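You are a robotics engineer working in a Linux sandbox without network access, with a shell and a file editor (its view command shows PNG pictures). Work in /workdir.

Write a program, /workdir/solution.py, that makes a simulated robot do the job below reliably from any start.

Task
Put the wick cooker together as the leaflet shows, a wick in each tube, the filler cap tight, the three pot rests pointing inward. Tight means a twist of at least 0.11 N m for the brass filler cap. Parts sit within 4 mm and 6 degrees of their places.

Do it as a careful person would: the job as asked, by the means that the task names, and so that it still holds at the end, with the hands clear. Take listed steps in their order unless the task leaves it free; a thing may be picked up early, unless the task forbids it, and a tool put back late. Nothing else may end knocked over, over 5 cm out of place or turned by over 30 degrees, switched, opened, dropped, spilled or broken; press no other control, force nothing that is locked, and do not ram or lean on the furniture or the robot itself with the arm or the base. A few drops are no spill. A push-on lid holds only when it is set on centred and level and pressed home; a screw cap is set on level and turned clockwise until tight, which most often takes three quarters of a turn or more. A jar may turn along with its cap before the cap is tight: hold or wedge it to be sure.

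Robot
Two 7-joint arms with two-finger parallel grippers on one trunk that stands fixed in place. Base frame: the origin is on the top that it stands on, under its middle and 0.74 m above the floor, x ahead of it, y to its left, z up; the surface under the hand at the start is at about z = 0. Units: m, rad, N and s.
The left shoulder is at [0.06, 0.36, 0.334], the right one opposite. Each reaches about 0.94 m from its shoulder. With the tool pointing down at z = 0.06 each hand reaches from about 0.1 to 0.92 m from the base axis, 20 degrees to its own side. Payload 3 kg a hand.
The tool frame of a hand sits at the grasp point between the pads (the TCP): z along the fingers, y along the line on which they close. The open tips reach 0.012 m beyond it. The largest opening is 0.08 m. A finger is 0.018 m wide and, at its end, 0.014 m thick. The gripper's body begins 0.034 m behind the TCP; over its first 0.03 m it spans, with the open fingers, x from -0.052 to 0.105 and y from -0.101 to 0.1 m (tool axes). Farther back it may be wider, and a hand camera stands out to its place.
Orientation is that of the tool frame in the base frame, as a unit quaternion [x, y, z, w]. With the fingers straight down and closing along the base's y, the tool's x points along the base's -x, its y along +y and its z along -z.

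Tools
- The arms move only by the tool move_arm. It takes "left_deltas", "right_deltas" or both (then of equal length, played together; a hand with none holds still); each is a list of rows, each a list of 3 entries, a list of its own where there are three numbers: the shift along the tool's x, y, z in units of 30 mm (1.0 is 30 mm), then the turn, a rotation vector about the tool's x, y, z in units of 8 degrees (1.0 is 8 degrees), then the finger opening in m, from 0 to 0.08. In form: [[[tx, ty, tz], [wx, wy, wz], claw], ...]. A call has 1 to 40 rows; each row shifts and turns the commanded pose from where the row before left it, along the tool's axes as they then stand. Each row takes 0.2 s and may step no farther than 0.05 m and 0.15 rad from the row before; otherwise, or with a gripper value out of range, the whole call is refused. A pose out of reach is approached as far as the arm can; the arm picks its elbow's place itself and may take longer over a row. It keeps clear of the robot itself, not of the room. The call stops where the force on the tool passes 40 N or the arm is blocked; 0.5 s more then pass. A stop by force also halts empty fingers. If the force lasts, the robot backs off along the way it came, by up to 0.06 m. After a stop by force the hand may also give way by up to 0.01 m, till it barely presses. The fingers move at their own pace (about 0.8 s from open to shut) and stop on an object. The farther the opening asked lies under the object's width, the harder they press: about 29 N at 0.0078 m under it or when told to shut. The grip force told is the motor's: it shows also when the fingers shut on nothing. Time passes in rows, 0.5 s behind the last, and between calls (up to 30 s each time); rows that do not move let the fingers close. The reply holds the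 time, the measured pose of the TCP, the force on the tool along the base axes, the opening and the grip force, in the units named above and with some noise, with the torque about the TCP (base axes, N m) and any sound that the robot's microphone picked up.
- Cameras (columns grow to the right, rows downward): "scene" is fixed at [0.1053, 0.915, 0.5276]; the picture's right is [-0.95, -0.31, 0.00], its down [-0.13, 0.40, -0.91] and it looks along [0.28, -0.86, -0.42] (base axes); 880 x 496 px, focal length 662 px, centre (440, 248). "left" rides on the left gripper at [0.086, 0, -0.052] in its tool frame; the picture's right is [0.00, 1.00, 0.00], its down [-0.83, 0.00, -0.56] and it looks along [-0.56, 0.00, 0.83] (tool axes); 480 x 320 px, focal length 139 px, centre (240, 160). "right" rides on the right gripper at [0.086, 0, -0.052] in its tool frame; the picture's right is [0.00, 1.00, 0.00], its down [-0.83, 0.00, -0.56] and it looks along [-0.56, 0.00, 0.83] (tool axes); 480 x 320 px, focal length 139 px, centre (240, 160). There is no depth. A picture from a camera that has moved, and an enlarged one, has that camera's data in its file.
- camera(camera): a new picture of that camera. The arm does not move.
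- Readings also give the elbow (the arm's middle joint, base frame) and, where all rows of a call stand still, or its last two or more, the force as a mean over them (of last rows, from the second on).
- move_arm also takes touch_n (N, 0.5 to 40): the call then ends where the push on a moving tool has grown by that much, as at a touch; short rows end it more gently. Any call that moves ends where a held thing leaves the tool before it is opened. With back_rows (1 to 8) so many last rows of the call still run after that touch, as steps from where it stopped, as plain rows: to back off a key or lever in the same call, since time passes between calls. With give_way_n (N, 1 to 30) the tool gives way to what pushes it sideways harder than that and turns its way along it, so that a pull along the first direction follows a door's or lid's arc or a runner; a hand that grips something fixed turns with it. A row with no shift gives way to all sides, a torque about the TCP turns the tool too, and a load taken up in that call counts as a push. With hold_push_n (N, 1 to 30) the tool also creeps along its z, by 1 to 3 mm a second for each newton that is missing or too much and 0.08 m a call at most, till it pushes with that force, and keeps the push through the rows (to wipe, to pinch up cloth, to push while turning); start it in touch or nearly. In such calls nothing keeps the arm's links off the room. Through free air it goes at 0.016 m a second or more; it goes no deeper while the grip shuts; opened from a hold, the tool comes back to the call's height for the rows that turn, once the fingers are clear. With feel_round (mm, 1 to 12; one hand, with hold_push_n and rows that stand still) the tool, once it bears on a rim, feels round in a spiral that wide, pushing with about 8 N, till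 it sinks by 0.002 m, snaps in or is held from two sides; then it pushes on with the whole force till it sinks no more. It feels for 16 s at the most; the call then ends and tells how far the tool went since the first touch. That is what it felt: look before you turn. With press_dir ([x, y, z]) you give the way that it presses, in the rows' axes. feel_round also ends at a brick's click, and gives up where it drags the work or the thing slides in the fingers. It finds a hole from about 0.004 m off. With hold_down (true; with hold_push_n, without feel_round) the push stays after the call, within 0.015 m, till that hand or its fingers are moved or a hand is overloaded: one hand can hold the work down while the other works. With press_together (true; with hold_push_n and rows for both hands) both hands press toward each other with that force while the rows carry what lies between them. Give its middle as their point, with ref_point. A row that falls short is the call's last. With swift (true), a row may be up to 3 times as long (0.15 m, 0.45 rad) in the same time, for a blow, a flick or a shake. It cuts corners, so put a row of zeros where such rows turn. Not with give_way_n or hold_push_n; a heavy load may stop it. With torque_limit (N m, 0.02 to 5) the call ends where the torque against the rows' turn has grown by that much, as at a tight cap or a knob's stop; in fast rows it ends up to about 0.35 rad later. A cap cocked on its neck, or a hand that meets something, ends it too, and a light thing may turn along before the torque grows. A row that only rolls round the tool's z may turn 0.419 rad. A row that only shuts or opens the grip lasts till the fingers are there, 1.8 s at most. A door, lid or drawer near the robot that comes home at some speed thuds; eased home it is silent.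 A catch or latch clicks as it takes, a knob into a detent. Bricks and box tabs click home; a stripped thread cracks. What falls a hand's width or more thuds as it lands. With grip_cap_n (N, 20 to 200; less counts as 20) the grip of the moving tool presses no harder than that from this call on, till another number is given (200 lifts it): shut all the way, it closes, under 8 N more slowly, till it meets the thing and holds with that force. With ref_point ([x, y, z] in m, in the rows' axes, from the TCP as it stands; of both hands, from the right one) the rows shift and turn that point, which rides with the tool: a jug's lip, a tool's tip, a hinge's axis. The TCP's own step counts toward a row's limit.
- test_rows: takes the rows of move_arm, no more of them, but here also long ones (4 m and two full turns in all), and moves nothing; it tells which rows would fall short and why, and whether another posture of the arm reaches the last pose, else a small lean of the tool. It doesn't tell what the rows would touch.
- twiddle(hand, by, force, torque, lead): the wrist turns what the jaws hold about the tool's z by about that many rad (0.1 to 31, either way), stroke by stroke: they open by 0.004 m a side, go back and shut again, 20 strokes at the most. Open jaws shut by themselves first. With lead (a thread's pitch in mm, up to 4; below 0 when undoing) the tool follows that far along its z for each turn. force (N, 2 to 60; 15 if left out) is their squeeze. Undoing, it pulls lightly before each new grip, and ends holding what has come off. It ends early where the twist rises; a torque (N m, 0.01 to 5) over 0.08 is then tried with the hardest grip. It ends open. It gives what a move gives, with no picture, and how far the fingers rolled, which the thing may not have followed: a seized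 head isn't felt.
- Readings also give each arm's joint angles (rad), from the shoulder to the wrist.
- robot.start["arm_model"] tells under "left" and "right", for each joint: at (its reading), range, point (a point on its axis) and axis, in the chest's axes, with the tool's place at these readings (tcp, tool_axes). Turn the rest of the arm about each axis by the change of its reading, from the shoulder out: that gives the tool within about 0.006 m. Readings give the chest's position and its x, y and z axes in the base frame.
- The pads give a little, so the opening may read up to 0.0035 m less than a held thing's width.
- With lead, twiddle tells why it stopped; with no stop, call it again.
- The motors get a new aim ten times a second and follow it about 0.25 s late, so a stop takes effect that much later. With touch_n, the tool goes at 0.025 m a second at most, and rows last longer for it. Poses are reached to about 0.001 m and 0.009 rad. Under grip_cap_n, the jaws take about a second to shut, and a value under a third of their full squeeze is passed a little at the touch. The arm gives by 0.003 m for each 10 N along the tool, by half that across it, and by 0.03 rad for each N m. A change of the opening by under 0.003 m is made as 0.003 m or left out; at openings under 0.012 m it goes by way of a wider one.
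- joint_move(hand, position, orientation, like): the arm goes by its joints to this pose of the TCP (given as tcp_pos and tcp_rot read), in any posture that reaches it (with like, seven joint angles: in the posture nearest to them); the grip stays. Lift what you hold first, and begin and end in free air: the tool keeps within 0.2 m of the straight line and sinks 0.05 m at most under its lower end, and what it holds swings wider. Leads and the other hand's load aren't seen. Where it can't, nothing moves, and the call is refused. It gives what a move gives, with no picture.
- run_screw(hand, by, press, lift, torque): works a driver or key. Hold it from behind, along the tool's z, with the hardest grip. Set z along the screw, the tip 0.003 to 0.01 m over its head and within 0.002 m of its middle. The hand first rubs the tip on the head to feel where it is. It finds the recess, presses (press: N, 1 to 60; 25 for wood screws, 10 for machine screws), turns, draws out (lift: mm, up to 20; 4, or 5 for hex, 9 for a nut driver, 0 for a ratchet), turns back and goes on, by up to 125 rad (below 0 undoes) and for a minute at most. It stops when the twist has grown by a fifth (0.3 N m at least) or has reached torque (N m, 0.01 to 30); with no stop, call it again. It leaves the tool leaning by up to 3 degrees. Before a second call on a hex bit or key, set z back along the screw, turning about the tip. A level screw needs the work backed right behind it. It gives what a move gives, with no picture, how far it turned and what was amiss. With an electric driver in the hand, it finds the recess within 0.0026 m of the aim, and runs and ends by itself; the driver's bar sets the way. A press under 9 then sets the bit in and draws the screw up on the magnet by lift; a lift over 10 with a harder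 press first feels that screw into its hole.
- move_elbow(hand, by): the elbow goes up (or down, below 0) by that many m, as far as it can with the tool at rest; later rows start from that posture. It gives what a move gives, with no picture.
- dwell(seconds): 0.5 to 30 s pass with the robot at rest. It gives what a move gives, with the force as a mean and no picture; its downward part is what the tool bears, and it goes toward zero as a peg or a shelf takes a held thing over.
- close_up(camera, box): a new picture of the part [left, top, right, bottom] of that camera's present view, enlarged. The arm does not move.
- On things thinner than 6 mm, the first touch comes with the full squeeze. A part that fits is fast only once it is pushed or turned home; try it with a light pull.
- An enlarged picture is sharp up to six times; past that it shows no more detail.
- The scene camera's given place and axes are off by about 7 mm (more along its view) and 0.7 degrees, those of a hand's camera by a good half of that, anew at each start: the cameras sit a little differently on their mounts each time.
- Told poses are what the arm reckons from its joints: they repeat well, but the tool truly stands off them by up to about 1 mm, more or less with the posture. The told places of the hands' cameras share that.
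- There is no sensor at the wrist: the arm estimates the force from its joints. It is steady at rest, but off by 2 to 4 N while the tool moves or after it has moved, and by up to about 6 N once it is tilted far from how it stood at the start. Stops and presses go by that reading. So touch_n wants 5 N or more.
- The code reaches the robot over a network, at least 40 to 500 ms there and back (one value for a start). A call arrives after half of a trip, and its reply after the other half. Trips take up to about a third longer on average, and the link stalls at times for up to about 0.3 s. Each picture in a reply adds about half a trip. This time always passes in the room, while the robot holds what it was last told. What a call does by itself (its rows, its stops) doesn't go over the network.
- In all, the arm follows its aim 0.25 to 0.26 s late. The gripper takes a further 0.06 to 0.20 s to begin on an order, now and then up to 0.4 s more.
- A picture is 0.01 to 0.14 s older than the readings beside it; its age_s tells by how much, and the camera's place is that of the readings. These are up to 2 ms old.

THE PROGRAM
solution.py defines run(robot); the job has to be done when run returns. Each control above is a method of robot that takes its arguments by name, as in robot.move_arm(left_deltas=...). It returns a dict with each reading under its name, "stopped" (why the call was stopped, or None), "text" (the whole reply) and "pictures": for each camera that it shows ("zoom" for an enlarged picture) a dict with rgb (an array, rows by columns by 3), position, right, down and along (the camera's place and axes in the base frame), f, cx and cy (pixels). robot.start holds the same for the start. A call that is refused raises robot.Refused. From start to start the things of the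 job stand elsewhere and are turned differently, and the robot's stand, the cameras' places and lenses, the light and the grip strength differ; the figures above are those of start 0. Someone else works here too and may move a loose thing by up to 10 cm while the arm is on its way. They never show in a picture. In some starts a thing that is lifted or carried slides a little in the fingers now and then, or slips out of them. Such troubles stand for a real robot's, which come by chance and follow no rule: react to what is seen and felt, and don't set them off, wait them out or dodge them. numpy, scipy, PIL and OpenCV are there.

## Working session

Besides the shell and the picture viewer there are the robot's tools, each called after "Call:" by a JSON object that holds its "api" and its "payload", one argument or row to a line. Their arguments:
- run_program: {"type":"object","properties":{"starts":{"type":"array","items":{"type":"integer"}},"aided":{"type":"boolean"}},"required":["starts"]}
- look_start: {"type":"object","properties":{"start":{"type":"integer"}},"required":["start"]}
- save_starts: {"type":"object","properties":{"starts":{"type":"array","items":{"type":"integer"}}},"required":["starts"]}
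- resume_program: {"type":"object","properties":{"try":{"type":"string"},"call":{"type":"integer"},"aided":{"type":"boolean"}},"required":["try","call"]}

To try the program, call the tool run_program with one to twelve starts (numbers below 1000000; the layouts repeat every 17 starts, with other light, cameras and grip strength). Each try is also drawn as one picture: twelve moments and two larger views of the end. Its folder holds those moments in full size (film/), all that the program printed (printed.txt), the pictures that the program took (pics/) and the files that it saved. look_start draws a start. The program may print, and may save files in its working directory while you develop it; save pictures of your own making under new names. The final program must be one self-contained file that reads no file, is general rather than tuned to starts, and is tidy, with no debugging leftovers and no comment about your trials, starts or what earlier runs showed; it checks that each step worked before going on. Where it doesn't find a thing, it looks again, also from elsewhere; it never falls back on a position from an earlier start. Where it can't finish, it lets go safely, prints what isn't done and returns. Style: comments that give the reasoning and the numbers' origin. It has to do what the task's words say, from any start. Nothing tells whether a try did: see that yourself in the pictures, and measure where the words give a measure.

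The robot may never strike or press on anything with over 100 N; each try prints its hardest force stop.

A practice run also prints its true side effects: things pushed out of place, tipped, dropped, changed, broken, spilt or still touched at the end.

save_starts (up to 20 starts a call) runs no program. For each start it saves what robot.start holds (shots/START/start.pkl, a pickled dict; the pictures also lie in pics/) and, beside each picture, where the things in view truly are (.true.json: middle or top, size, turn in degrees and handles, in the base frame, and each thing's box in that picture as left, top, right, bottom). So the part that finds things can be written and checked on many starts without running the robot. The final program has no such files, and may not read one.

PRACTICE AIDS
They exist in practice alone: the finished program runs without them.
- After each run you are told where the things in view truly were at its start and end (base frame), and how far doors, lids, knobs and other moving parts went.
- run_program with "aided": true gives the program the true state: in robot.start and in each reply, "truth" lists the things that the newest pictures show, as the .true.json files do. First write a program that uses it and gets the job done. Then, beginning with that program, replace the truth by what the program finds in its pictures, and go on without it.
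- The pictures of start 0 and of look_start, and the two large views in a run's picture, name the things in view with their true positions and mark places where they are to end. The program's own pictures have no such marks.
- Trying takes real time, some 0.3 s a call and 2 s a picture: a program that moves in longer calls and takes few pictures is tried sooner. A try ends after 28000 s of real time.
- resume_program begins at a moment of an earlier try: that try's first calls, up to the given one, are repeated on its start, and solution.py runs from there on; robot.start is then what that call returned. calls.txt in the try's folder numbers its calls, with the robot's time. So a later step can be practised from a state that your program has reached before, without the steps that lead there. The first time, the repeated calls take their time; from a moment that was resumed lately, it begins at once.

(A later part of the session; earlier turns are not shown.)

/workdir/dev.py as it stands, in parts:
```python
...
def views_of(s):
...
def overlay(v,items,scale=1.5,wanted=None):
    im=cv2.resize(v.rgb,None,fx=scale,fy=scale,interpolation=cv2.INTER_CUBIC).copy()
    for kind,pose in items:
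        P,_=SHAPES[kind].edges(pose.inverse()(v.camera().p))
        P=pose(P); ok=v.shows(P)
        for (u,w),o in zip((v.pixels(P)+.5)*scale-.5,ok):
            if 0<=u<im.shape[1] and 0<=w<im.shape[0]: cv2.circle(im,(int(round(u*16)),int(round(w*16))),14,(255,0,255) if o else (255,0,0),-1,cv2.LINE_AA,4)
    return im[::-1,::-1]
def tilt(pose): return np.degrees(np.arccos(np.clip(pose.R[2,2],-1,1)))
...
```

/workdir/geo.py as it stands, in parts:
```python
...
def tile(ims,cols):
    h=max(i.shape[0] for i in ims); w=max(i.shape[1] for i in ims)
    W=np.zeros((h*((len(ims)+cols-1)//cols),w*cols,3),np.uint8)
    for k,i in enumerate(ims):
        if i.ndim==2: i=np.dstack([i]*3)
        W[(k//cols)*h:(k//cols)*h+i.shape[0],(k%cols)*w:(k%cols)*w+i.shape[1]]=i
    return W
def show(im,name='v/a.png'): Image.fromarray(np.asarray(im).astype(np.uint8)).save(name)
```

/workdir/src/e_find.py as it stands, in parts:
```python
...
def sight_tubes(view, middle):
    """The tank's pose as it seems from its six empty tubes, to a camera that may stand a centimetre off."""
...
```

```bash
cd /workdir; cat src/a_head.py src/b_arm.py
```

```text
"""Puts the wick cooker together."""
import cv2
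import numpy as np
from scipy.optimize import least_squares
from scipy.spatial.transform import Rotation

UP = np.array([0., 0., 1.])
OPEN = .08


class Trouble(Exception):
    """A step went wrong in a way that a new look and another attempt may mend."""


# ----------------------------------------------------------------------------------------------
# Geometry
# ----------------------------------------------------------------------------------------------
def unit(v):
    return v / np.maximum(np.linalg.norm(v, axis=-1, keepdims=True), 1e-12)


def wrap(angle):
    return (angle + np.pi) % (2 * np.pi) - np.pi


def turn(rotvec):
    return Rotation.from_rotvec(rotvec).as_matrix()


def rotvec_of(matrix):
    return Rotation.from_matrix(matrix).as_rotvec()


def swing(axis):
    """The rotation vector of the shortest turn from straight up to this axis."""
    side = np.cross(UP, axis)
    return unit(side) * np.arctan2(np.linalg.norm(side), axis[2])


def heading(angle):
    return np.stack([np.cos(angle), np.sin(angle), np.zeros_like(angle)], -1)


def tool_rotation(yaw, lean=0.):
    """Fingers down with the camera looking towards `yaw`; a lean swings the fingers that way too."""
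    return turn(UP * yaw) @ turn([0., -lean, 0.]) @ np.diag([-1., 1., -1.])


class Pose:
    """A place and three axes; called with points, it takes them from its own frame to the outer one."""

    def __init__(self, p=(0., 0., 0.), R=np.eye(3)):
        self.p, self.R = np.array(p, float), np.array(R, float)

    def __call__(self, points):
        return np.asarray(points) @ self.R.T + self.p

    def __matmul__(self, other):
        return Pose(self(other.p), self.R @ other.R)

    def inverse(self):
        return Pose(-self.p @ self.R, self.R.T)

    def shifted(self, by):
        return Pose(self.p + by, self.R)
# ----------------------------------------------------------------------------------------------
# Arms
# ----------------------------------------------------------------------------------------------
class Arm:
    """One arm: its kinematics, and moves to poses in the base frame.

    Rows count from the commanded pose, which the robot does not tell, so it is tracked here (`aim`).
    """

    def __init__(self, robot, side):
        self.robot, self.side = robot, side
        start = robot.start
        model = {key: np.array(value) for key, value in start['arm_model'][side].items()}
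        chest = Pose(start['chest position'], np.array(start['chest axes']).T)
        self.model_joints, self.limits = model['at'], model['range']
        self.pivots, self.axes = chest(model['point']), unit(model['axis'] @ chest.R.T)
        self.model_tool = chest @ Pose(model['tcp'], Rotation.from_matrix(model['tool_axes'].T).as_matrix())
        self.read(start)
        self.aim = self.tool
        self.jaw = min(self.width, OPEN)
        self.mount = np.zeros(6)  # the camera's true shift and turn against its told place
        self.calibrated = False

    def read(self, reply):
        self.tool = Pose(reply[self.side + '_tcp_pos'], Rotation.from_quat(reply[self.side + '_tcp_rot']).as_matrix())
        self.width = reply[self.side + '_grip_width']
        self.force = np.array(reply[self.side + '_contact_force'])
        self.torque = np.array(reply[self.side + '_ft_torque'])
        self.joints = np.array(reply[self.side + '_joint angles'])
        return reply

    def chain(self, joints):
        """For rows of joint angles: a point on each joint's axis, the axes, and the tool's place and axes."""
        R, shift = np.tile(np.eye(3), (len(joints), 1, 1)), np.zeros((len(joints), 3))
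        pivots, axes = [], []
        for j in range(7):
            pivots.append(R @ self.pivots[j] + shift)
            axes.append(R @ self.axes[j])
            step = turn(axes[j] * (joints[:, j, None] - self.model_joints[j]))
            R, shift = step @ R, np.einsum('nij,nj->ni', step, shift - pivots[j]) + pivots[j]
        return np.stack(pivots, 1), np.stack(axes, 1), R @ self.model_tool.p + shift, R @ self.model_tool.R

    def postures(self, poses):
        """Joint angles for these tool poses, and the room (rad) that they leave; below 0 is out of reach.

        The third joint is kept at 0, so that the elbow stands upright and its place is known.
        """
        goal_p, goal_R = np.array([pose.p for pose in poses]), np.array([pose.R for pose in poses])
        reach = goal_p - .2 * goal_R[:, :, 2] - self.pivots[0]
        joints = np.tile([0., 0., 0., 2.2, 0., 1.1, 0.], (len(poses), 1))
        joints[:, 0] = np.arctan2(reach[:, 1], reach[:, 0]) * self.axes[0, 2]
        free = [0, 1, 3, 4, 5, 6]
        for step in range(14):
            pivots, axes, p, R = self.chain(joints)
            miss = np.c_[goal_p - p, .3 * rotvec_of(goal_R @ R.transpose(0, 2, 1))]
            if step == 0:
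                joints[:, 6] += np.einsum('ni,ni->n', miss[:, 3:] / .3, axes[:, 6])
                continue
            J = np.concatenate([np.cross(axes, p[:, None] - pivots), .3 * axes], 2)[:, free]
            change = np.linalg.solve(J @ J.transpose(0, 2, 1) + 1e-5 * np.eye(6), J @ miss[:, :, None])[:, :, 0]
            joints[:, free] += change / np.maximum(1, np.abs(change).max(1, keepdims=True) / .5)
        middle = self.limits[6].mean()
        joints[:, 6] = middle + wrap(joints[:, 6] - middle)
        room = np.minimum(joints - self.limits[:, 0], self.limits[:, 1] - joints).min(1)
        # Keep off the stretched elbow and the straight wrist, where small moves need large turns.
        room = np.minimum.reduce([room, joints[:, 3] - .7, joints[:, 5] - .1, 1.5 - np.abs(joints[:, 4])])
        return joints, np.where(np.linalg.norm(miss, axis=1) < .001, room, -1.)

    def swing_to(self, pose):
        """Travel through free air by the joints: long ways in rows would let the elbow wander off."""
        joints, _ = self.postures([pose])
        try:
            reply = self.read(self.robot.joint_move(hand=self.side, position=pose.p.tolist(), like=joints[0].tolist(),
                                                    orientation=Rotation.from_matrix(pose.R).as_quat().tolist()))
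        except self.robot.Refused as refusal:
            return str(refusal)
        return self.arrive(reply, pose, .0)

    def arrive(self, reply, pose, gain):
        miss, twist = self.tool.p - pose.p, rotvec_of(pose.R.T @ self.tool.R)
        if reply['stopped'] or np.linalg.norm(miss) > .005 or np.linalg.norm(twist) > .04:
            self.aim = self.tool
            return reply['stopped'] or 'fell short'
        self.aim = Pose(pose.p + gain * miss, pose.R @ turn(gain * twist))
        return None

    def rows(self, poses):
        rows = []
        for before, after in zip([self.aim] + poses, poses):
            step = before.inverse() @ after
            rows.append([(step.p / .03).tolist(), (rotvec_of(step.R) / np.radians(8)).tolist(), float(self.jaw)])
        return rows

    def go(self, pose, step=.02, **options):
        """Move in a straight line, `step` metres a row; returns why the robot stopped early, or None."""
        first, spin = self.aim, rotvec_of(self.aim.R.T @ pose.R)
        length = np.linalg.norm(pose.p - first.p)
        steps = np.ones(int(np.ceil(max(length / step, np.linalg.norm(spin) / .1, 1))))
        if len(steps) > 1:
            steps = np.r_[.4, steps, .4]  # a gentle start and end
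        poses = [Pose(first.p + s * (pose.p - first.p), first.R @ turn(s * spin))
                 for s in np.cumsum(steps) / steps.sum()]
        for index in range(0, len(poses), 40):
            part = poses[index:index + 40]
            reply = self.read(self.robot.move_arm(**{self.side + '_deltas': self.rows(part)}, **options))
            # Joint friction leaves a random miss of up to 1 mm; only a lasting one is a drift of the aim.
            stop = self.arrive(reply, part[-1], .3 if length > .02 else 0.)
            if stop:
                return stop
        return None

    def set_jaw(self, opening):
        self.jaw = opening
        self.go(self.aim)
        return self.width
```

```bash
cd /workdir; cat src/c_parts.py src/d_see.py
```

```text
# ----------------------------------------------------------------------------------------------
# The kit. Sizes are in metres, measured in close-up pictures. A part's frame has its origin in
# the middle of its foot and z along its axis; a rest's x points along its arm, the tank's x at
# its filler neck.
# ----------------------------------------------------------------------------------------------
class Shape:
    """A part as the edges that a camera sees of it, and as points that a hand has to keep off."""

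    def __init__(self, height, radius):
        self.height, self.radius = height, radius
        self.creases = np.zeros((0, 13))  # point, direction, the two faces' normals, always visible
        self.barrels = []
        self.skin = np.zeros((0, 3))

    def crease(self, points, along, first_face, second_face, marked):
        """Add edge points. A marked edge shows against the part itself, any other only in outline."""
        columns = np.broadcast_arrays(points, along, first_face, second_face)
        self.creases = np.vstack([self.creases, np.c_[np.hstack(columns), np.full(len(points), marked)]])

    def ring(self, radius, z, face=UP, marked=True, at=(0., 0., 0.)):
        out = heading(np.linspace(0, 2 * np.pi, int(16 + 900 * radius), endpoint=False))
        self.crease(at + radius * out + z * UP, np.cross(UP, out), face, out, marked)
        return self

    def line(self, first, last, first_face=UP, second_face=UP, marked=True, pitch=.003):
        count = int(np.linalg.norm(last - first) / pitch) + 2
        shares = np.linspace(0, 1, count + 2)[1:-1, None]
        self.crease(first + shares * (last - first), unit(last - first), first_face, second_face, marked)

    def loop(self, pose, half_x, half_y, pitch=.003):
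        corners = pose(np.array([[1, 1, 0], [-1, 1, 0], [-1, -1, 0], [1, -1, 0]]) * [half_x, half_y, 0])
        for first, last in zip(corners, np.roll(corners, 1, 0)):
            self.line(first, last, pitch=pitch)

    def drum(self, radius, low, high, marked=False):
        """A cylinder, with `marked` for its top edge."""
        self.barrels.append((radius, low, high))
        return self.ring(radius, high, UP, marked).ring(radius, low, -UP, False).bulk(radius, low, high)

    def bulk(self, radius, low, high, at=(0., 0., 0.)):
        """Points on a cylinder's wall, close enough together that no finger passes between them."""
        around = radius * heading(np.linspace(0, 2 * np.pi, int(6 + 1200 * radius), endpoint=False))
        levels = np.linspace(high, low, int((high - low) / .012) + 1)
        self.skin = np.vstack([self.skin] + [at + around + z * UP for z in levels])
        return self

    def edges(self, eye):
        """Points on the edges that show from `eye`, and the edges' directions."""
        point, along, first, second = np.split(self.creases[:, :12], 4, axis=1)
        facing = np.array([np.sum(face * (eye - point), 1) > 0 for face in (first, second)])
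        shown = np.where(self.creases[:, 12] > 0, facing.any(0), facing[0] != facing[1])
        points, directions = [point[shown]], [along[shown]]
        for radius, low, high in self.barrels:
            if np.hypot(*eye[:2]) > 1.2 * radius:
                levels = np.linspace(low, high, int((high - low) / .003) + 3)[1:-1, None] * UP
                for side in (1, -1):
                    grazing = np.arctan2(eye[1], eye[0]) + side * np.arccos(radius / np.hypot(*eye[:2]))
                    points.append(radius * heading(grazing) + levels)
                    directions.append(np.tile(UP, (len(levels), 1)))
        return np.vstack(points), np.vstack(directions)


def sleeve_shape(inner, outer, height):
    return Shape(height, outer).drum(outer, 0, height, marked=True).ring(inner, height)


def rest_shape():
    """A flat iron angle, 5 mm thick: a leg 12 mm wide and a tapering arm."""
    shape = Shape(.128, .04)
    corners = np.array([[-6, 0, 0], [6, 0, 0], [6, 0, 110], [40, 0, 116], [40, 0, 128], [-6, 0, 128]]) / 1000
    for first, last in zip(corners, np.roll(corners, -1, 0)):
        for face in np.array([[0., 1., 0.], [0., -1., 0.]]):
            out = unit(np.cross([0, 1, 0], first - last))
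            shape.line(first + .0025 * face, last + .0025 * face, face, -out, marked=False)
    shape.skin = np.vstack([shape.creases[::2, :3], corners])
    return shape


BOARD_TOP, BOARD_HALF = .008, np.array([.15, .36])
TANK_TOP, PLATE_TOP, TUBE_TOP, SOCKET_TOP, NECK_TOP = .055, .065, .108, .085, .0695
NECK = np.array([.087, 0., 0.])
TUBES = .038 * heading(np.radians([30, 90, 150, 210, 270, 330]))
SOCKETS = [Pose(.085 * heading(angle), turn(UP * (angle + np.pi))) for angle in np.radians([60, 180, 300])]


def tank_shape():
    shape = Shape(TUBE_TOP, .106).ring(.007, NECK_TOP, at=NECK).bulk(.01, NECK_TOP, NECK_TOP, NECK)
    for tube in TUBES:
        shape.ring(.00525, TUBE_TOP, at=tube).ring(.0075, TUBE_TOP, at=tube).bulk(.0075, PLATE_TOP, TUBE_TOP, tube)
    for socket in SOCKETS:
        shape.loop(socket.shifted(SOCKET_TOP * UP), .0073, .0038)
        shape.loop(socket.shifted(SOCKET_TOP * UP), .0095, .006)
        shape.bulk(.01, TANK_TOP, SOCKET_TOP, socket.p)
    shape.ring(.0625, .0625, marked=False).ring(.0625, TANK_TOP, -UP, marked=False)
    shape.ring(.102, TANK_TOP, marked=False)
    for radius in np.arange(.102, 0, -.016):
        shape.bulk(radius, *2 * [TANK_TOP if radius > .0625 else PLATE_TOP + .009 * (radius < .025)])
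    return shape.bulk(.106, 0, .048)


def board_shape():
    shape = Shape(BOARD_TOP, .39)
    shape.loop(Pose(BOARD_TOP * UP), *BOARD_HALF, pitch=.012)
    return shape


SHAPES = {
    'board': board_shape(),
    'tank': tank_shape(),
    'cap': Shape(.016, .0134).drum(.0134, 0, .016, marked=True).bulk(.006, .016, .016),
    'wick': Shape(.066, .0046).drum(.0046, .0016, .0644).bulk(.003, .066, .066),
    'narrow': sleeve_shape(.0264, .029, .085),
    'wide': sleeve_shape(.0468, .0494, .085),
    'shield': sleeve_shape(.0636, .0663, .092),
    'spreader': Shape(.026, .03).drum(.03, .008, .0115).drum(.007, .013, .026, marked=True).bulk(.018, .0115, .0115),
    'rest': rest_shape(),
}
# ----------------------------------------------------------------------------------------------
# Seeing
# ----------------------------------------------------------------------------------------------
def ramp(value, zero, one):
    return np.clip((value - zero) / (one - zero), 0, 1)


class View:
    """A picture of a hand's camera, with what is needed to look up points of the room in it."""

    def __init__(self, picture, arm):
        self.arm, self.tool, self.opening = arm, arm.tool, arm.width
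        axes = np.array([picture['right'], picture['down'], picture['along']]).T
        self.told = Pose(picture['position'], Rotation.from_matrix(axes).as_matrix())
        self.f, self.centre = picture['f'], np.array([picture['cx'], picture['cy']]) - .5
        # In logarithms a colour cast or a shadow is a mere offset; the 6 keeps the grain of black in bounds.
        self.logs = cv2.GaussianBlur(np.log(picture['rgb'].astype(np.float32) + 6), (0, 0), .6)

    def camera(self, mount=None):
        mount = self.arm.mount if mount is None else mount
        return self.told @ Pose(mount[:3], turn(mount[3:]))

    def pixels(self, points, mount=None):
        local = self.camera(mount).inverse()(points)
        return self.centre + self.f * local[..., :2] / np.maximum(local[..., 2:], .005)

    def sample(self, points):
        at = self.pixels(points).astype(np.float32)
        return cv2.remap(self.logs, at, None, cv2.INTER_LINEAR, borderMode=cv2.BORDER_REPLICATE)

    def shows(self, points):
        """Which points lie in the picture and not behind the fingers or the palm."""
        at = self.pixels(points)
        shown = np.all((at > 2) & (at < np.array(self.logs.shape[1::-1]) - 3), -1)
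        eye = self.tool.inverse()(self.camera().p)
        ray = self.tool.inverse()(points) - eye
        for x in (.01, 0., -.01):  # the fingers' front, middle and back
            share = (x - eye[0]) / np.minimum(ray[..., 0], -1e-6)
            side, z = np.abs(eye[1] + share * ray[..., 1]) - self.opening / 2, eye[2] + share * ray[..., 2]
            above_pad = np.maximum(-.007 - z, 0)
            finger = (z < .0135) & (side > .2 * above_pad - .001) & (side < .016 + .6 * above_pad)
            shown &= ~((share < 1.1) & (finger | (z < -.031)))
        return shown

    def edge_offsets(self, points, along, reach):
        """Search across each model edge: the way searched, how far along it an edge lies, and its contrast."""
        ray = points - self.camera().p
        across = unit(np.cross(along, ray))
        pixel = np.median(ray @ self.camera().R[:, 2]) / self.f
        reach = max(reach, 2.5 * pixel)
        step = max(pixel / 2, reach / 16)
        offsets = step * np.arange(-int(reach / step) - 3, int(reach / step) + 4)
        strip = points[:, None] + offsets[:, None] * across[:, None]
        profile = np.mean([self.sample(strip + k * min(2 * pixel, .0007) * along[:, None]) for k in (-1, 0, 1)], 0)
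        contrast = np.linalg.norm(profile[:, 4:] + profile[:, 3:-1] - profile[:, 1:-3] - profile[:, :-4], axis=2) / 2
        before, here, after, offsets = contrast[:, :-2], contrast[:, 1:-1], contrast[:, 2:], offsets[3:-3]
        merit = (here >= np.maximum(before, after)) * np.sqrt(here) * np.exp(-1.5 * (offsets / reach)**2)
        best = np.arange(len(points)), merit.argmax(1)
        before, here, after = before[best], here[best], after[best]
        vertex = np.clip(.5 * (after - before) / np.maximum(2 * here - before - after, 1e-6), -.5, .5)
        return across, offsets[best[1]] + step * vertex, here * (merit[best] > 0), pixel


def fit(kind, pose, views, slack, reach=.004, frame=None, wanted=None):
    """Draw a part's outline onto the edges in the views; returns the pose and the share of it borne out.

    `slack` is how far the pose may be off: three shifts and three turns, in `frame` (the base's axes
    at the part's middle if left out). `wanted` picks the edges to use, in the part's own frame.
    """
    shape, first = SHAPES[kind], pose
    frame = frame or Pose(pose(shape.height / 2 * UP))
    change, slack = np.zeros(6), np.maximum(slack, 1e-7)
    support = 0.
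    for scale in np.repeat(np.geomspace(reach, .0007, 4), 3):
        normal, pull = np.diag(slack**-2.), -change * slack**-2.
        borne = []
        for view in views:
            points, along = shape.edges(pose.inverse()(view.camera().p))
            used = view.shows(pose(points)) & (wanted(points) if wanted else True)
            if used.sum() < 5:
                continue
            points = pose(points[used])
            across, offset, contrast, pixel = view.edge_offsets(points, along[used] @ pose.R.T, scale)
            spread = max(scale / 3, pixel * .7)
            # Grain gives contrasts up to .03; neighbouring points err alike, hence the 2 in the weight.
            found = ramp(contrast, .03, .1)
            weight = found / (1 + (offset / spread)**2)**2 / (2 * spread)**2
            J = np.c_[across @ frame.R, np.cross(points - frame(change[:3]), across) @ frame.R]
            normal, pull = normal + J.T @ (J * weight[:, None]), pull + J.T @ (weight * offset)
            borne.append(found * (np.abs(offset) < max(.0005, pixel)))
        change += np.linalg.solve(normal, pull)
        pose = frame @ Pose(change[:3], turn(change[3:])) @ frame.inverse() @ first
        support = np.concatenate(borne).mean() if borne else 0.
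    return pose, support


def tint(view, logs):
    """Red and blue against green, and lightness against the board, with the camera's cast taken out."""
    red, green, blue = np.moveaxis(logs - view.arm.cast, -1, 0)
    return red - green, blue - green, green


# What the things measure as (red, blue, light): board (-.3, .33, 0), bench (0, -.11, .5), enamel
# (-.5, -.2, any), brass (.22, -.9, any), cotton (0, 0, .5), iron (0, 0, -.9).
BOARD_LOGS = np.array([-.3, 0., .33])
COLOURS = {
    'blue': lambda red, blue, light: ramp(blue - red, .35, .5),
    'green': lambda red, blue, light: ramp(-red, .08, .18) * ramp(blue, .08, -.02),
    'brass': lambda red, blue, light: ramp(-blue - red, .3, .5) * ramp(red, -.08, .05),
    'cotton': lambda red, blue, light: ramp(light, -.1, .15) * ramp(np.abs(red), .22, .12) * ramp(blue, -.1, -.05),
    'iron': lambda red, blue, light: ramp(light, -.3, -.55) * ramp(np.abs(red) + np.abs(blue), .45, .25),
}


def colour_cast(view):
    """The camera's cast and brightness, from the board, which is by far the largest blue thing."""
    blueness = view.logs[..., 2] - view.logs[..., 0]
    blue = (blueness > .4) & (view.logs[..., 2] - view.logs[..., 1] > .12)
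    if blue.mean() < .01:
        raise Trouble('the blue board is not in sight')
    return np.median(view.logs[blue], 0) - BOARD_LOGS


class Chart:
    """The views redrawn as seen from straight above, level by level, where they agree on what is there."""

    def __init__(self, views, middle, half, pitch=.002):
        self.views, self.pitch = views, pitch
        xs, ys = (np.arange(m - h, m + h, pitch) for m, h in zip(middle, np.broadcast_to(half, 2)))
        self.grid = np.stack(np.meshgrid(xs, ys, [0.], indexing='ij'), -1)[:, :, 0]
        self.levels = {}

    def level(self, z):
        z = round(z, 3)
        if z not in self.levels:
            points = self.grid + z * UP
            self.levels[z] = [(view, view.sample(points), view.shows(points)) for view in self.views]
        return self.levels[z]

    def mean(self, z, measure):
        total = sum(measure(view, logs) * shown for view, logs, shown in self.level(z))
        return total / np.maximum(sum(shown for _, _, shown in self.level(z)), min(1.5, len(self.views)))

    def colour(self, name, z):
        return self.mean(z, lambda view, logs: COLOURS[name](*tint(view, logs))).astype(np.float32)

    def grain(self, z):
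        """Edges as complex numbers of twice their normal's angle, so that their sign drops out."""
        def measure(view, logs):
            slope = cv2.Sobel(logs, -1, 0, 1) + 1j * cv2.Sobel(logs, -1, 1, 0)
            square = (slope**2).sum(2)
            return square / (np.abs(square) + .6)
        return self.mean(z, measure)

    def gather(self, image, offsets, weights=1.):
        """The mean of the image over these offsets from every place."""
        cells = np.round(np.asarray(offsets)[:, :2] / self.pitch).astype(int)
        size = np.abs(cells).max()
        kernel = np.zeros((2 * size + 1, 2 * size + 1), np.float32)
        np.add.at(kernel, tuple((cells + size).T), weights / len(cells))
        return cv2.filter2D(image.astype(np.float32), -1, kernel, borderType=cv2.BORDER_CONSTANT)

    def peaks(self, score, least, apart, count):
        """The cells of the best scores, at least `apart` from each other."""
        score = score.copy()
        for _ in range(count):
            cell = np.unravel_index(score.argmax(), score.shape)
            if score[cell] < least:
                return
            yield cell
            score[np.linalg.norm(self.grid - self.grid[cell], axis=2) < apart] = -1
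```

```bash
cd /workdir; cat src/e_find.py dev.py data.py t1.py x12.py
```

```text
def circle(radius, count=48):
    return radius * heading(np.linspace(0, 2 * np.pi, count, endpoint=False))


def guess_tank(chart):
    """The middle of the tank's foot, by its green top with no green in the middle."""
    green = chart.colour('green', BOARD_TOP + TANK_TOP)
    score = chart.gather(green, circle(.093)) - chart.gather(green, np.r_[circle(.112), circle(.04)])
    return next((chart.grid[cell] + BOARD_TOP * UP for cell in chart.peaks(score, .3, 1, 1)), None)


def sight_tubes(view, middle):
    """The tank's pose as it seems from its six empty tubes, to a camera that may stand a centimetre off."""
    def glint(view, logs):
        return COLOURS['brass'](*tint(view, logs)) * ramp(tint(view, logs)[2], -1, 0)

    chart = Chart([view], middle, .09, .001)
    brass = chart.mean(middle[2] + TUBE_TOP, glint)
    mouths = chart.gather(brass, circle(.0064)) - chart.gather(brass, circle(.003))
    angles = np.radians(np.arange(0, 60, 1.5))
    scores = np.array([chart.gather(mouths, TUBES @ turn(UP * angle).T) for angle in angles])
    for cell in chart.peaks(scores.max(0), .1, 1, 1):
        seen = Pose(chart.grid[cell] + middle[2] * UP, turn(UP * angles[scores.argmax(0)[cell]]))
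        seen, support = fit('tank', seen, [view], [.005, .005, .01, .03, .03, .05], .002,
                            wanted=lambda points: points[:, 2] == TUBE_TOP)
        print('%.2f'%support,end=' ')
        if support > .6:
            return seen
    return None


def solve_mount(views, middle):
    """The camera's shift and turn on its mount that make all views agree on the tubes, and the tank's pose."""
    seen = [(view, sight_tubes(view, middle)) for view in views]
    seen = [(view, pose) for view, pose in seen if pose is not None]
    if len(seen) < 4:
        raise Trouble('the tubes could not be made out')
    first = Pose(middle, turn(UP * rotvec_of(seen[0][1].R)[2]))
    sightings = []
    for view, pose in seen:
        sixths = round(rotvec_of(pose.R.T @ first.R)[2] / (np.pi / 3))  # the tubes look alike every sixth of a turn
        sightings.append((view, view.pixels(pose(np.roll(TUBES, -sixths, 0) + TUBE_TOP * UP))))

    def placed(x):
        return Pose(first.p + x[6:9], first.R @ turn(UP * x[9]))

    def misses(x):
        mouths = placed(x)(TUBES + TUBE_TOP * UP)
        off = [(view.pixels(mouths, x[:6]) - pixels) * .15 / view.f / .0002 for view, pixels in sightings]
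        return np.r_[np.ravel(off), x[:3] / .01, x[3:6] / .02, x[8] / .002]

    result = least_squares(misses, np.zeros(10), x_scale=.001)
    return result.x[:6], placed(result.x), .0002 * result.fun[:-7].std()


def turn_tank(tank, views):
    """Of the six turns that fit the tubes, the one that has the neck and the sockets where they show."""
    def outer(points):
        return (np.hypot(*points[:, :2].T) > .07) & (points[:, 2] > TANK_TOP)

    turned = [tank @ Pose(R=turn(UP * np.pi / 3 * sixths)) for sixths in range(6)]
    supports = [fit('tank', pose, views, np.zeros(6), .001, wanted=outer)[1] for pose in turned]
    print(np.round(sorted(supports)[::-1],2),end=' ')
    return turned[np.argmax(supports)]
import pickle,sys,time
from data import *
from geo import tile,show
for f in ('a_head','b_arm','c_parts','d_see'): exec(open(f'/workdir/src/{f}.py').read())
import os
if os.path.exists('/workdir/src/e_find.py'): exec(open('/workdir/src/e_find.py').read())
class Stub:
    def __init__(s,side): s.side=side; s.mount=np.zeros(6); s.cast=None
def views_of(s):
    log,T=load(s); arms={k:Stub(k) for k in ('left','right')}; out=[]
    for L in log:
        a=arms[L['side']]; a.tool=Pose(L['p'],L['R']); a.width=L['w']
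        v=View(L['pic'],a); v.tag=L['tag']; v.rgb=L['pic']['rgb']; out.append(v)
        if a.cast is None: a.cast=colour_cast(v)
    if os.path.exists(f'/workdir/v/mount{s}.npy'):
        m=np.load(f'/workdir/v/mount{s}.npy'); arms['left'].mount,arms['right'].mount=m
    return arms,out,T
def overlay(v,items,scale=1.5,wanted=None):
    im=cv2.resize(v.rgb,None,fx=scale,fy=scale,interpolation=cv2.INTER_CUBIC).copy()
    for kind,pose in items:
        P,_=SHAPES[kind].edges(pose.inverse()(v.camera().p))
        P=pose(P); ok=v.shows(P)
        for (u,w),o in zip((v.pixels(P)+.5)*scale-.5,ok):
            if 0<=u<im.shape[1] and 0<=w<im.shape[0]: cv2.circle(im,(int(round(u*16)),int(round(w*16))),14,(255,0,255) if o else (255,0,0),-1,cv2.LINE_AA,4)
    return im[::-1,::-1]
def tilt(pose): return np.degrees(np.arccos(np.clip(pose.R[2,2],-1,1)))
def yaw(pose): return np.degrees(np.arctan2(pose.R[1,0],pose.R[0,0]))
np.set_printoptions(suppress=True,linewidth=160,precision=4)
import pickle,glob,numpy as np
RUNS={4:'012',15:'012',**{s:'013' for s in (1,2,3,5,6,7,8,9,10,11,12,14)}}
STARTS=sorted(RUNS)
def load(s):
    log=pickle.load(open(f'/workdir/runs/{RUNS[s]}_start{s}/log.pkl','rb'))
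    for L in log:
        if L['tag']=='wide' and L['pic']['f']<140: L['tag']='whole'
    T={}
    for L in log:
        for t in L['truth'] or []: T[(t['name'],tuple(t['centre']))]=t
    return log,list(T.values())
from dev import *
for s in STARTS:
    arms,V,T=views_of(s); M=[]
    tt=[t for t in T if 'tank' in t['name']][0]
    for side in ('left','right'):
        a=arms[side]; a.mount=np.zeros(6)
        t0=time.time()
        vs=[v for v in V if v.arm is a and v.tag=='whole'][:1]
        g=guess_tank(Chart(vs,[.33,-.05],[.3,.6]))
        print(s,side[0],end=' ')
        m,P,rms=solve_mount([v for v in V if v.arm is a and v.tag=='tubes'],g)
        a.mount=m
        P=turn_tank(P,[v for v in V if v.arm is a and v.tag=='tank'])
        print('mount',(m[:3]*1000).round(1),np.degrees(m[3:]).round(2),'tank',((P.p-[*tt['centre'][:2],.008])*1000).round(1),'%.1f'%((yaw(P)-tt['yaw']+90+180)%360-180),'rms %.2f'%(rms*1000),'%.1fs'%(time.time()-t0))
        M.append(m)
    np.save(f'v/mount{s}.npy',M)

CAM=np.array([.086,0,-.052])
LOG=[]; TT=np.zeros(2)
def shoot(robot,a,tag,pts=None):
    if pts is None:
        r=robot.camera(camera=a.side); pic=r['pictures'][a.side]
    else:
        ax=a.R@np.array([[0,1,0],[-.8268,0,-.5624],[-.5624,0,.8268]]).T
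        d=(np.array(pts)-(a.p+a.R@CAM))@ax
        uv=np.clip([240,160]+139.2*d[:,:2]/np.maximum(d[:,2:],.01),0,[480,320])
        lo,hi=uv.min(0),uv.max(0)
        k=int(np.clip(np.ceil(((hi-lo)/[3,2]).max()),27,160))
        c=np.clip(np.round((lo+hi)/2-np.array([1.5,1])*k),0,[480-3*k,320-2*k]).astype(int)
        r=robot.close_up(camera=a.side,box=[int(c[0]),int(c[1]),int(c[0]+3*k),int(c[1]+2*k)]); pic=r['pictures']['zoom']
    LOG.append(dict(tag=tag,side=a.side,p=a.p,R=a.R,w=a.width,pic=pic,truth=r.get('truth')))
    return r
def ring(c,r,zs):
    return [np.r_[c[:2],z]+r*heading(t) for t in np.arange(12)*np.pi/6 for z in zs]
def move(a,p,R):
    poses=a.sweep(a.aim,(p,R))
    if not a.reaches(poses): print('unreachable',a.side,p.round(3)); return False
    s=a.follow(poses)
    if s: print('stopped',s)
    return True
def options(a,target,dist,zmin):
    out=[]
    for lean,beta in ((0,28),(-45,17)):
        for yaw in np.arange(24)*np.pi/12:
            R=tool_rotation(yaw,np.radians(lean))
            ray=R@[-np.sin(np.radians(beta)),0,np.cos(np.radians(beta))]
            d=dist
            while (target-d*ray-R@CAM)[2]<zmin: d+=.01
            p=target-d*ray-R@CAM
            room,roll,_,_=a.posture(p,R)
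            fl=p-.207*R[:,2]
            if room>.12 and p[0]<TT[0]+.15 and fl[0]<TT[0]+.26 and fl[1]>TT[1]-.49: out.append((p,R,ray,lean,a.polar(p,R)))
    return out
def views(robot,a,tag,target,dist,zmin,pts,n,mix=False):
    opts=options(a,target,dist,zmin); done=[]
    while len(done)<n and opts:
        here=a.polar(*a.aim)
        def cost(o):
            spread=min([np.linalg.norm(o[2]-d[2]) for d in done]+[.6])
            c=np.linalg.norm((o[4]-here)*[1,3,3,1,1,1])-8*spread
            if mix and done: c+=3*(o[3]==done[-1][3])
            return c
        o=opts.pop(int(np.argmin([cost(o) for o in opts])))
        if move(a,o[0],o[1]): shoot(robot,a,tag,pts); done.append(o)
def run(robot):
    A={s:Arm(robot,s) for s in ('left','right')}
    for a in A.values():
        if a.p[2]<.33: a.go(np.r_[a.p[:2],.33])
    R0=tool_rotation(0,-.4)
    truth={}
    def note(r):
        for t in r['truth']: truth[(t['name'],tuple(t['centre']))]=t
    for a,y in ((A['left'],.25),(A['right'],-.3)):
        move(a,np.array([.42,y,.34]),R0); note(shoot(robot,a,'whole'))
    T=np.array([k[1] for k in truth if 'tank' in k[0]][0])
    TT[:]=T[:2]
    for side in ('right','left'):
        a=A[side]; o=A['left' if side=='right' else 'right']; g=a.sign
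        move(o,np.array([.45,max(T[1],0)+.42 if g<0 else T[1]-.42,.36]),tool_rotation(0))
        region=[[x,T[1]+g*y,.03] for x in ((.18,.55) if g<0 else (.03,.52)) for y in (.03,.45)]
        for x,y in ((.33,.12),(.48,.24),(.33,.34)):
            c=np.array([x+T[0]-.37,T[1]+g*y,.42])
            if move(a,c-R0@CAM,R0):
                note(shoot(robot,a,'whole')); shoot(robot,a,'survey',region)
        top=np.r_[T[:2],.116]
        views(robot,a,'tubes',top,.15,.17,ring(T,.056,[.116]),5,True)
        views(robot,a,'tank',np.r_[T[:2],.09],.22,.2,ring(T,.11,[.06,.1]),2)
        names=('cap','spreader','wick','rest') if g<0 else ('narrow','wide','shield')
        for n in names:
            ts=[t for k,t in truth.items() if n in k[0]]
            if not ts: print('no',n); continue
            c=np.mean([t['centre'] for t in ts],0); h=ts[0]['size'][2]
            pts=sum([ring(np.array(t['centre']),t['size'][0]/2+.015,[0,h+.012]) for t in ts],[])
            views(robot,a,n,c,.17,.18,pts,2)
        a.go(np.r_[a.p[:2],.3])
    pickle.dump(LOG,open('log.pkl','wb'))
```

View /workdir/start0/pics/000_scene.png

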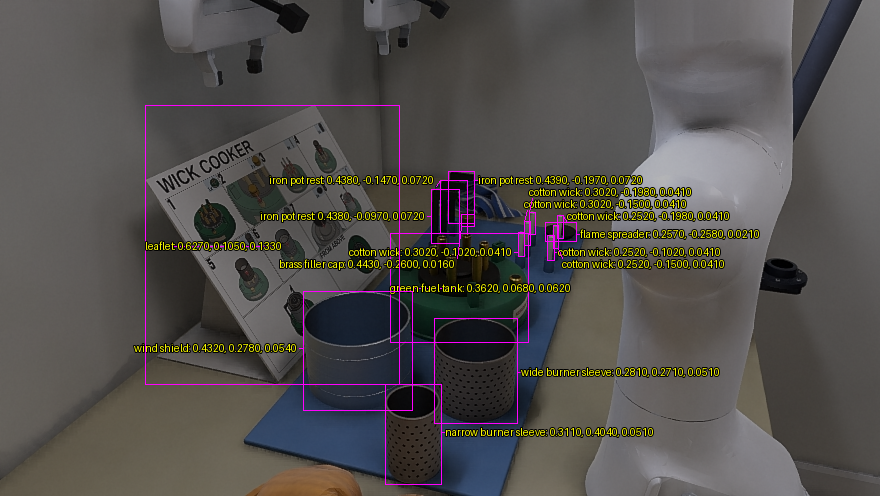

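```bash
cd /workdir; cat geo.py | head -80; cat > t2.py <<'E'
from dev import *
ims=[]
for s,side in ((3,'right'),(8,'left'),(9,'right'),(1,'right')):
    arms,V,T=views_of(s); a=arms[side]; a.mount=np.zeros(6)
    tt=[t for t in T if 'tank' in t['name']][0]
    g=np.r_[tt['centre'][:2],.008]
    vs=[v for v in V if v.arm is a and v.tag=='tubes']
    for v in vs[:2]:
        ims.append(v.rgb)
show(tile(ims,2))
E
python t2.py
```

```text
import numpy as np, cv2, pickle
from scipy.spatial.transform import Rotation as Rot
from scipy.optimize import least_squares
from PIL import Image, ImageDraw
class Cam:
    def __init__(s, pic, corr=np.zeros(6), fk=1.0):
        R = np.array([pic['right'],pic['down'],pic['along']],float).T
        U,_,Vt=np.linalg.svd(R); R=U@Vt
        s.c = np.array(pic['position'])+R@corr[:3]
        s.R = R@Rot.from_rotvec(corr[3:6]).as_matrix()
        s.f=pic['f']*fk; s.pp=np.array([pic['cx'],pic['cy']])-0.5; s.rgb=pic['rgb']
    def proj(s,P):
        d=(np.asarray(P)-s.c)@s.R
        return s.pp+s.f*d[...,:2]/d[...,2:]
    def ray(s,uv):
        uv=np.asarray(uv,float)
        d=np.concatenate([(uv-s.pp)/s.f,np.ones(uv.shape[:-1]+(1,))],-1)
        return d@s.R.T
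    def onz(s,uv,z):
        d=s.ray(uv); return s.c+d*((z-s.c[2])/d[...,2:])
    def sample(s,P):
        uv=s.proj(P).astype(np.float32)
        return cv2.remap(s.rgb,uv[...,0],uv[...,1],cv2.INTER_CUBIC)
    def plane(s,o,ex,ey,w,h,res):
        a=np.arange(-w/2,w/2,res); b=np.arange(-h/2,h/2,res)
        P=np.array(o)+a[None,:,None]*np.array(ex)+b[:,None,None]*np.array(ey)
        return s.sample(P)
def circle(c,r,n=64,ax=None):
    t=np.linspace(0,2*np.pi,n,endpoint=False)
    P=np.stack([r*np.cos(t),r*np.sin(t),0*t],1)
    if ax is not None:
        ax=np.array(ax)/np.linalg.norm(ax); v=np.cross([0,0,1],ax); s=np.linalg.norm(v)
        if s>1e-9: P=Rot.from_rotvec(v/s*np.arctan2(s,ax[2])).apply(P)
    return P+c
def draw(cam,curves,scale=2,col=(255,0,255)):
    im=cv2.resize(cam.rgb,None,fx=scale,fy=scale,interpolation=cv2.INTER_CUBIC).copy()
    for P in curves:
        uv=(cam.proj(P)+.5)*scale-.5
        cv2.polylines(im,[np.round(uv*16).astype(np.int32)],True,col,1,cv2.LINE_AA,4)
    return im
def tile(ims,cols):
    h=max(i.shape[0] for i in ims); w=max(i.shape[1] for i in ims)
    W=np.zeros((h*((len(ims)+cols-1)//cols),w*cols,3),np.uint8)
    for k,i in enumerate(ims):
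        if i.ndim==2: i=np.dstack([i]*3)
        W[(k//cols)*h:(k//cols)*h+i.shape[0],(k%cols)*w:(k%cols)*w+i.shape[1]]=i
    return W
def show(im,name='v/a.png'): Image.fromarray(np.asarray(im).astype(np.uint8)).save(name)
```

View /workdir/v/a.png

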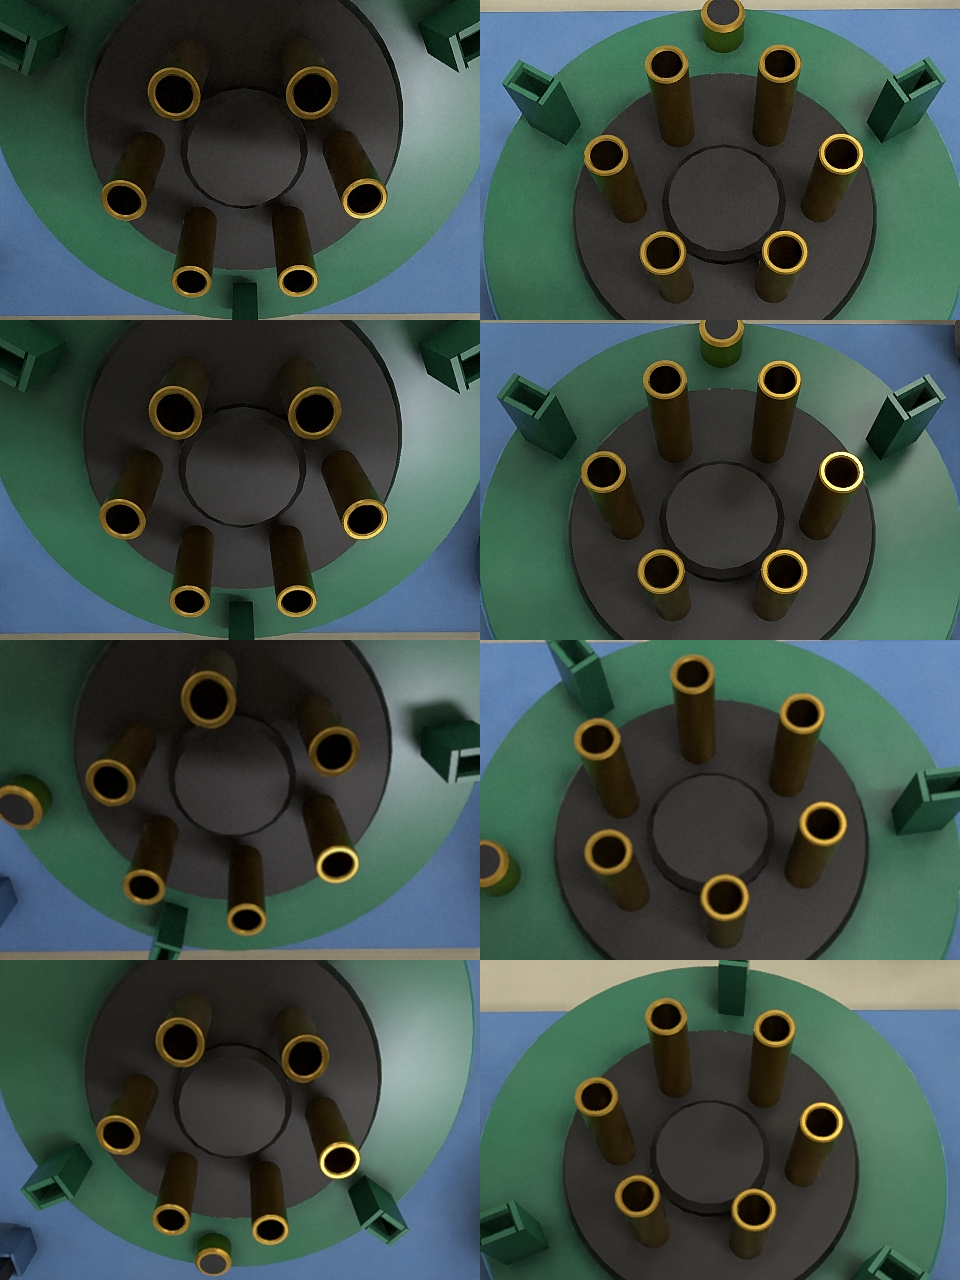

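```bash
cd /workdir; sed -i 's/if support > .6:/if support > .3:/' src/e_find.py; cat > t2.py <<'E'
from dev import *
ims=[]
for s,side in ((8,'left'),(9,'right')):
    arms,V,T=views_of(s); a=arms[side]; a.mount=np.zeros(6)
    tt=[t for t in T if 'tank' in t['name']][0]
    g=np.r_[tt['centre'][:2],.008]
    vs=[v for v in V if v.arm is a and v.tag=='tubes']
    for v in vs[:2]:
        P=sight_tubes(v,g); print(P.p,tilt(P))
        ims.append(overlay(v,[('tank',P)],2)[::-1,::-1][:,130:830])
show(tile(ims,2))
E
python t2.py
```

```text
0.65 [0.3663 0.0179 0.007 ] 0.4760036656564361
0.71 [0.3673 0.0179 0.0106] 0.7718835452302159
0.59 [ 0.3591 -0.0028  0.0085] 1.0519540913398977
0.48 [ 0.3565 -0.0027  0.0082] 0.7980600727196702
```

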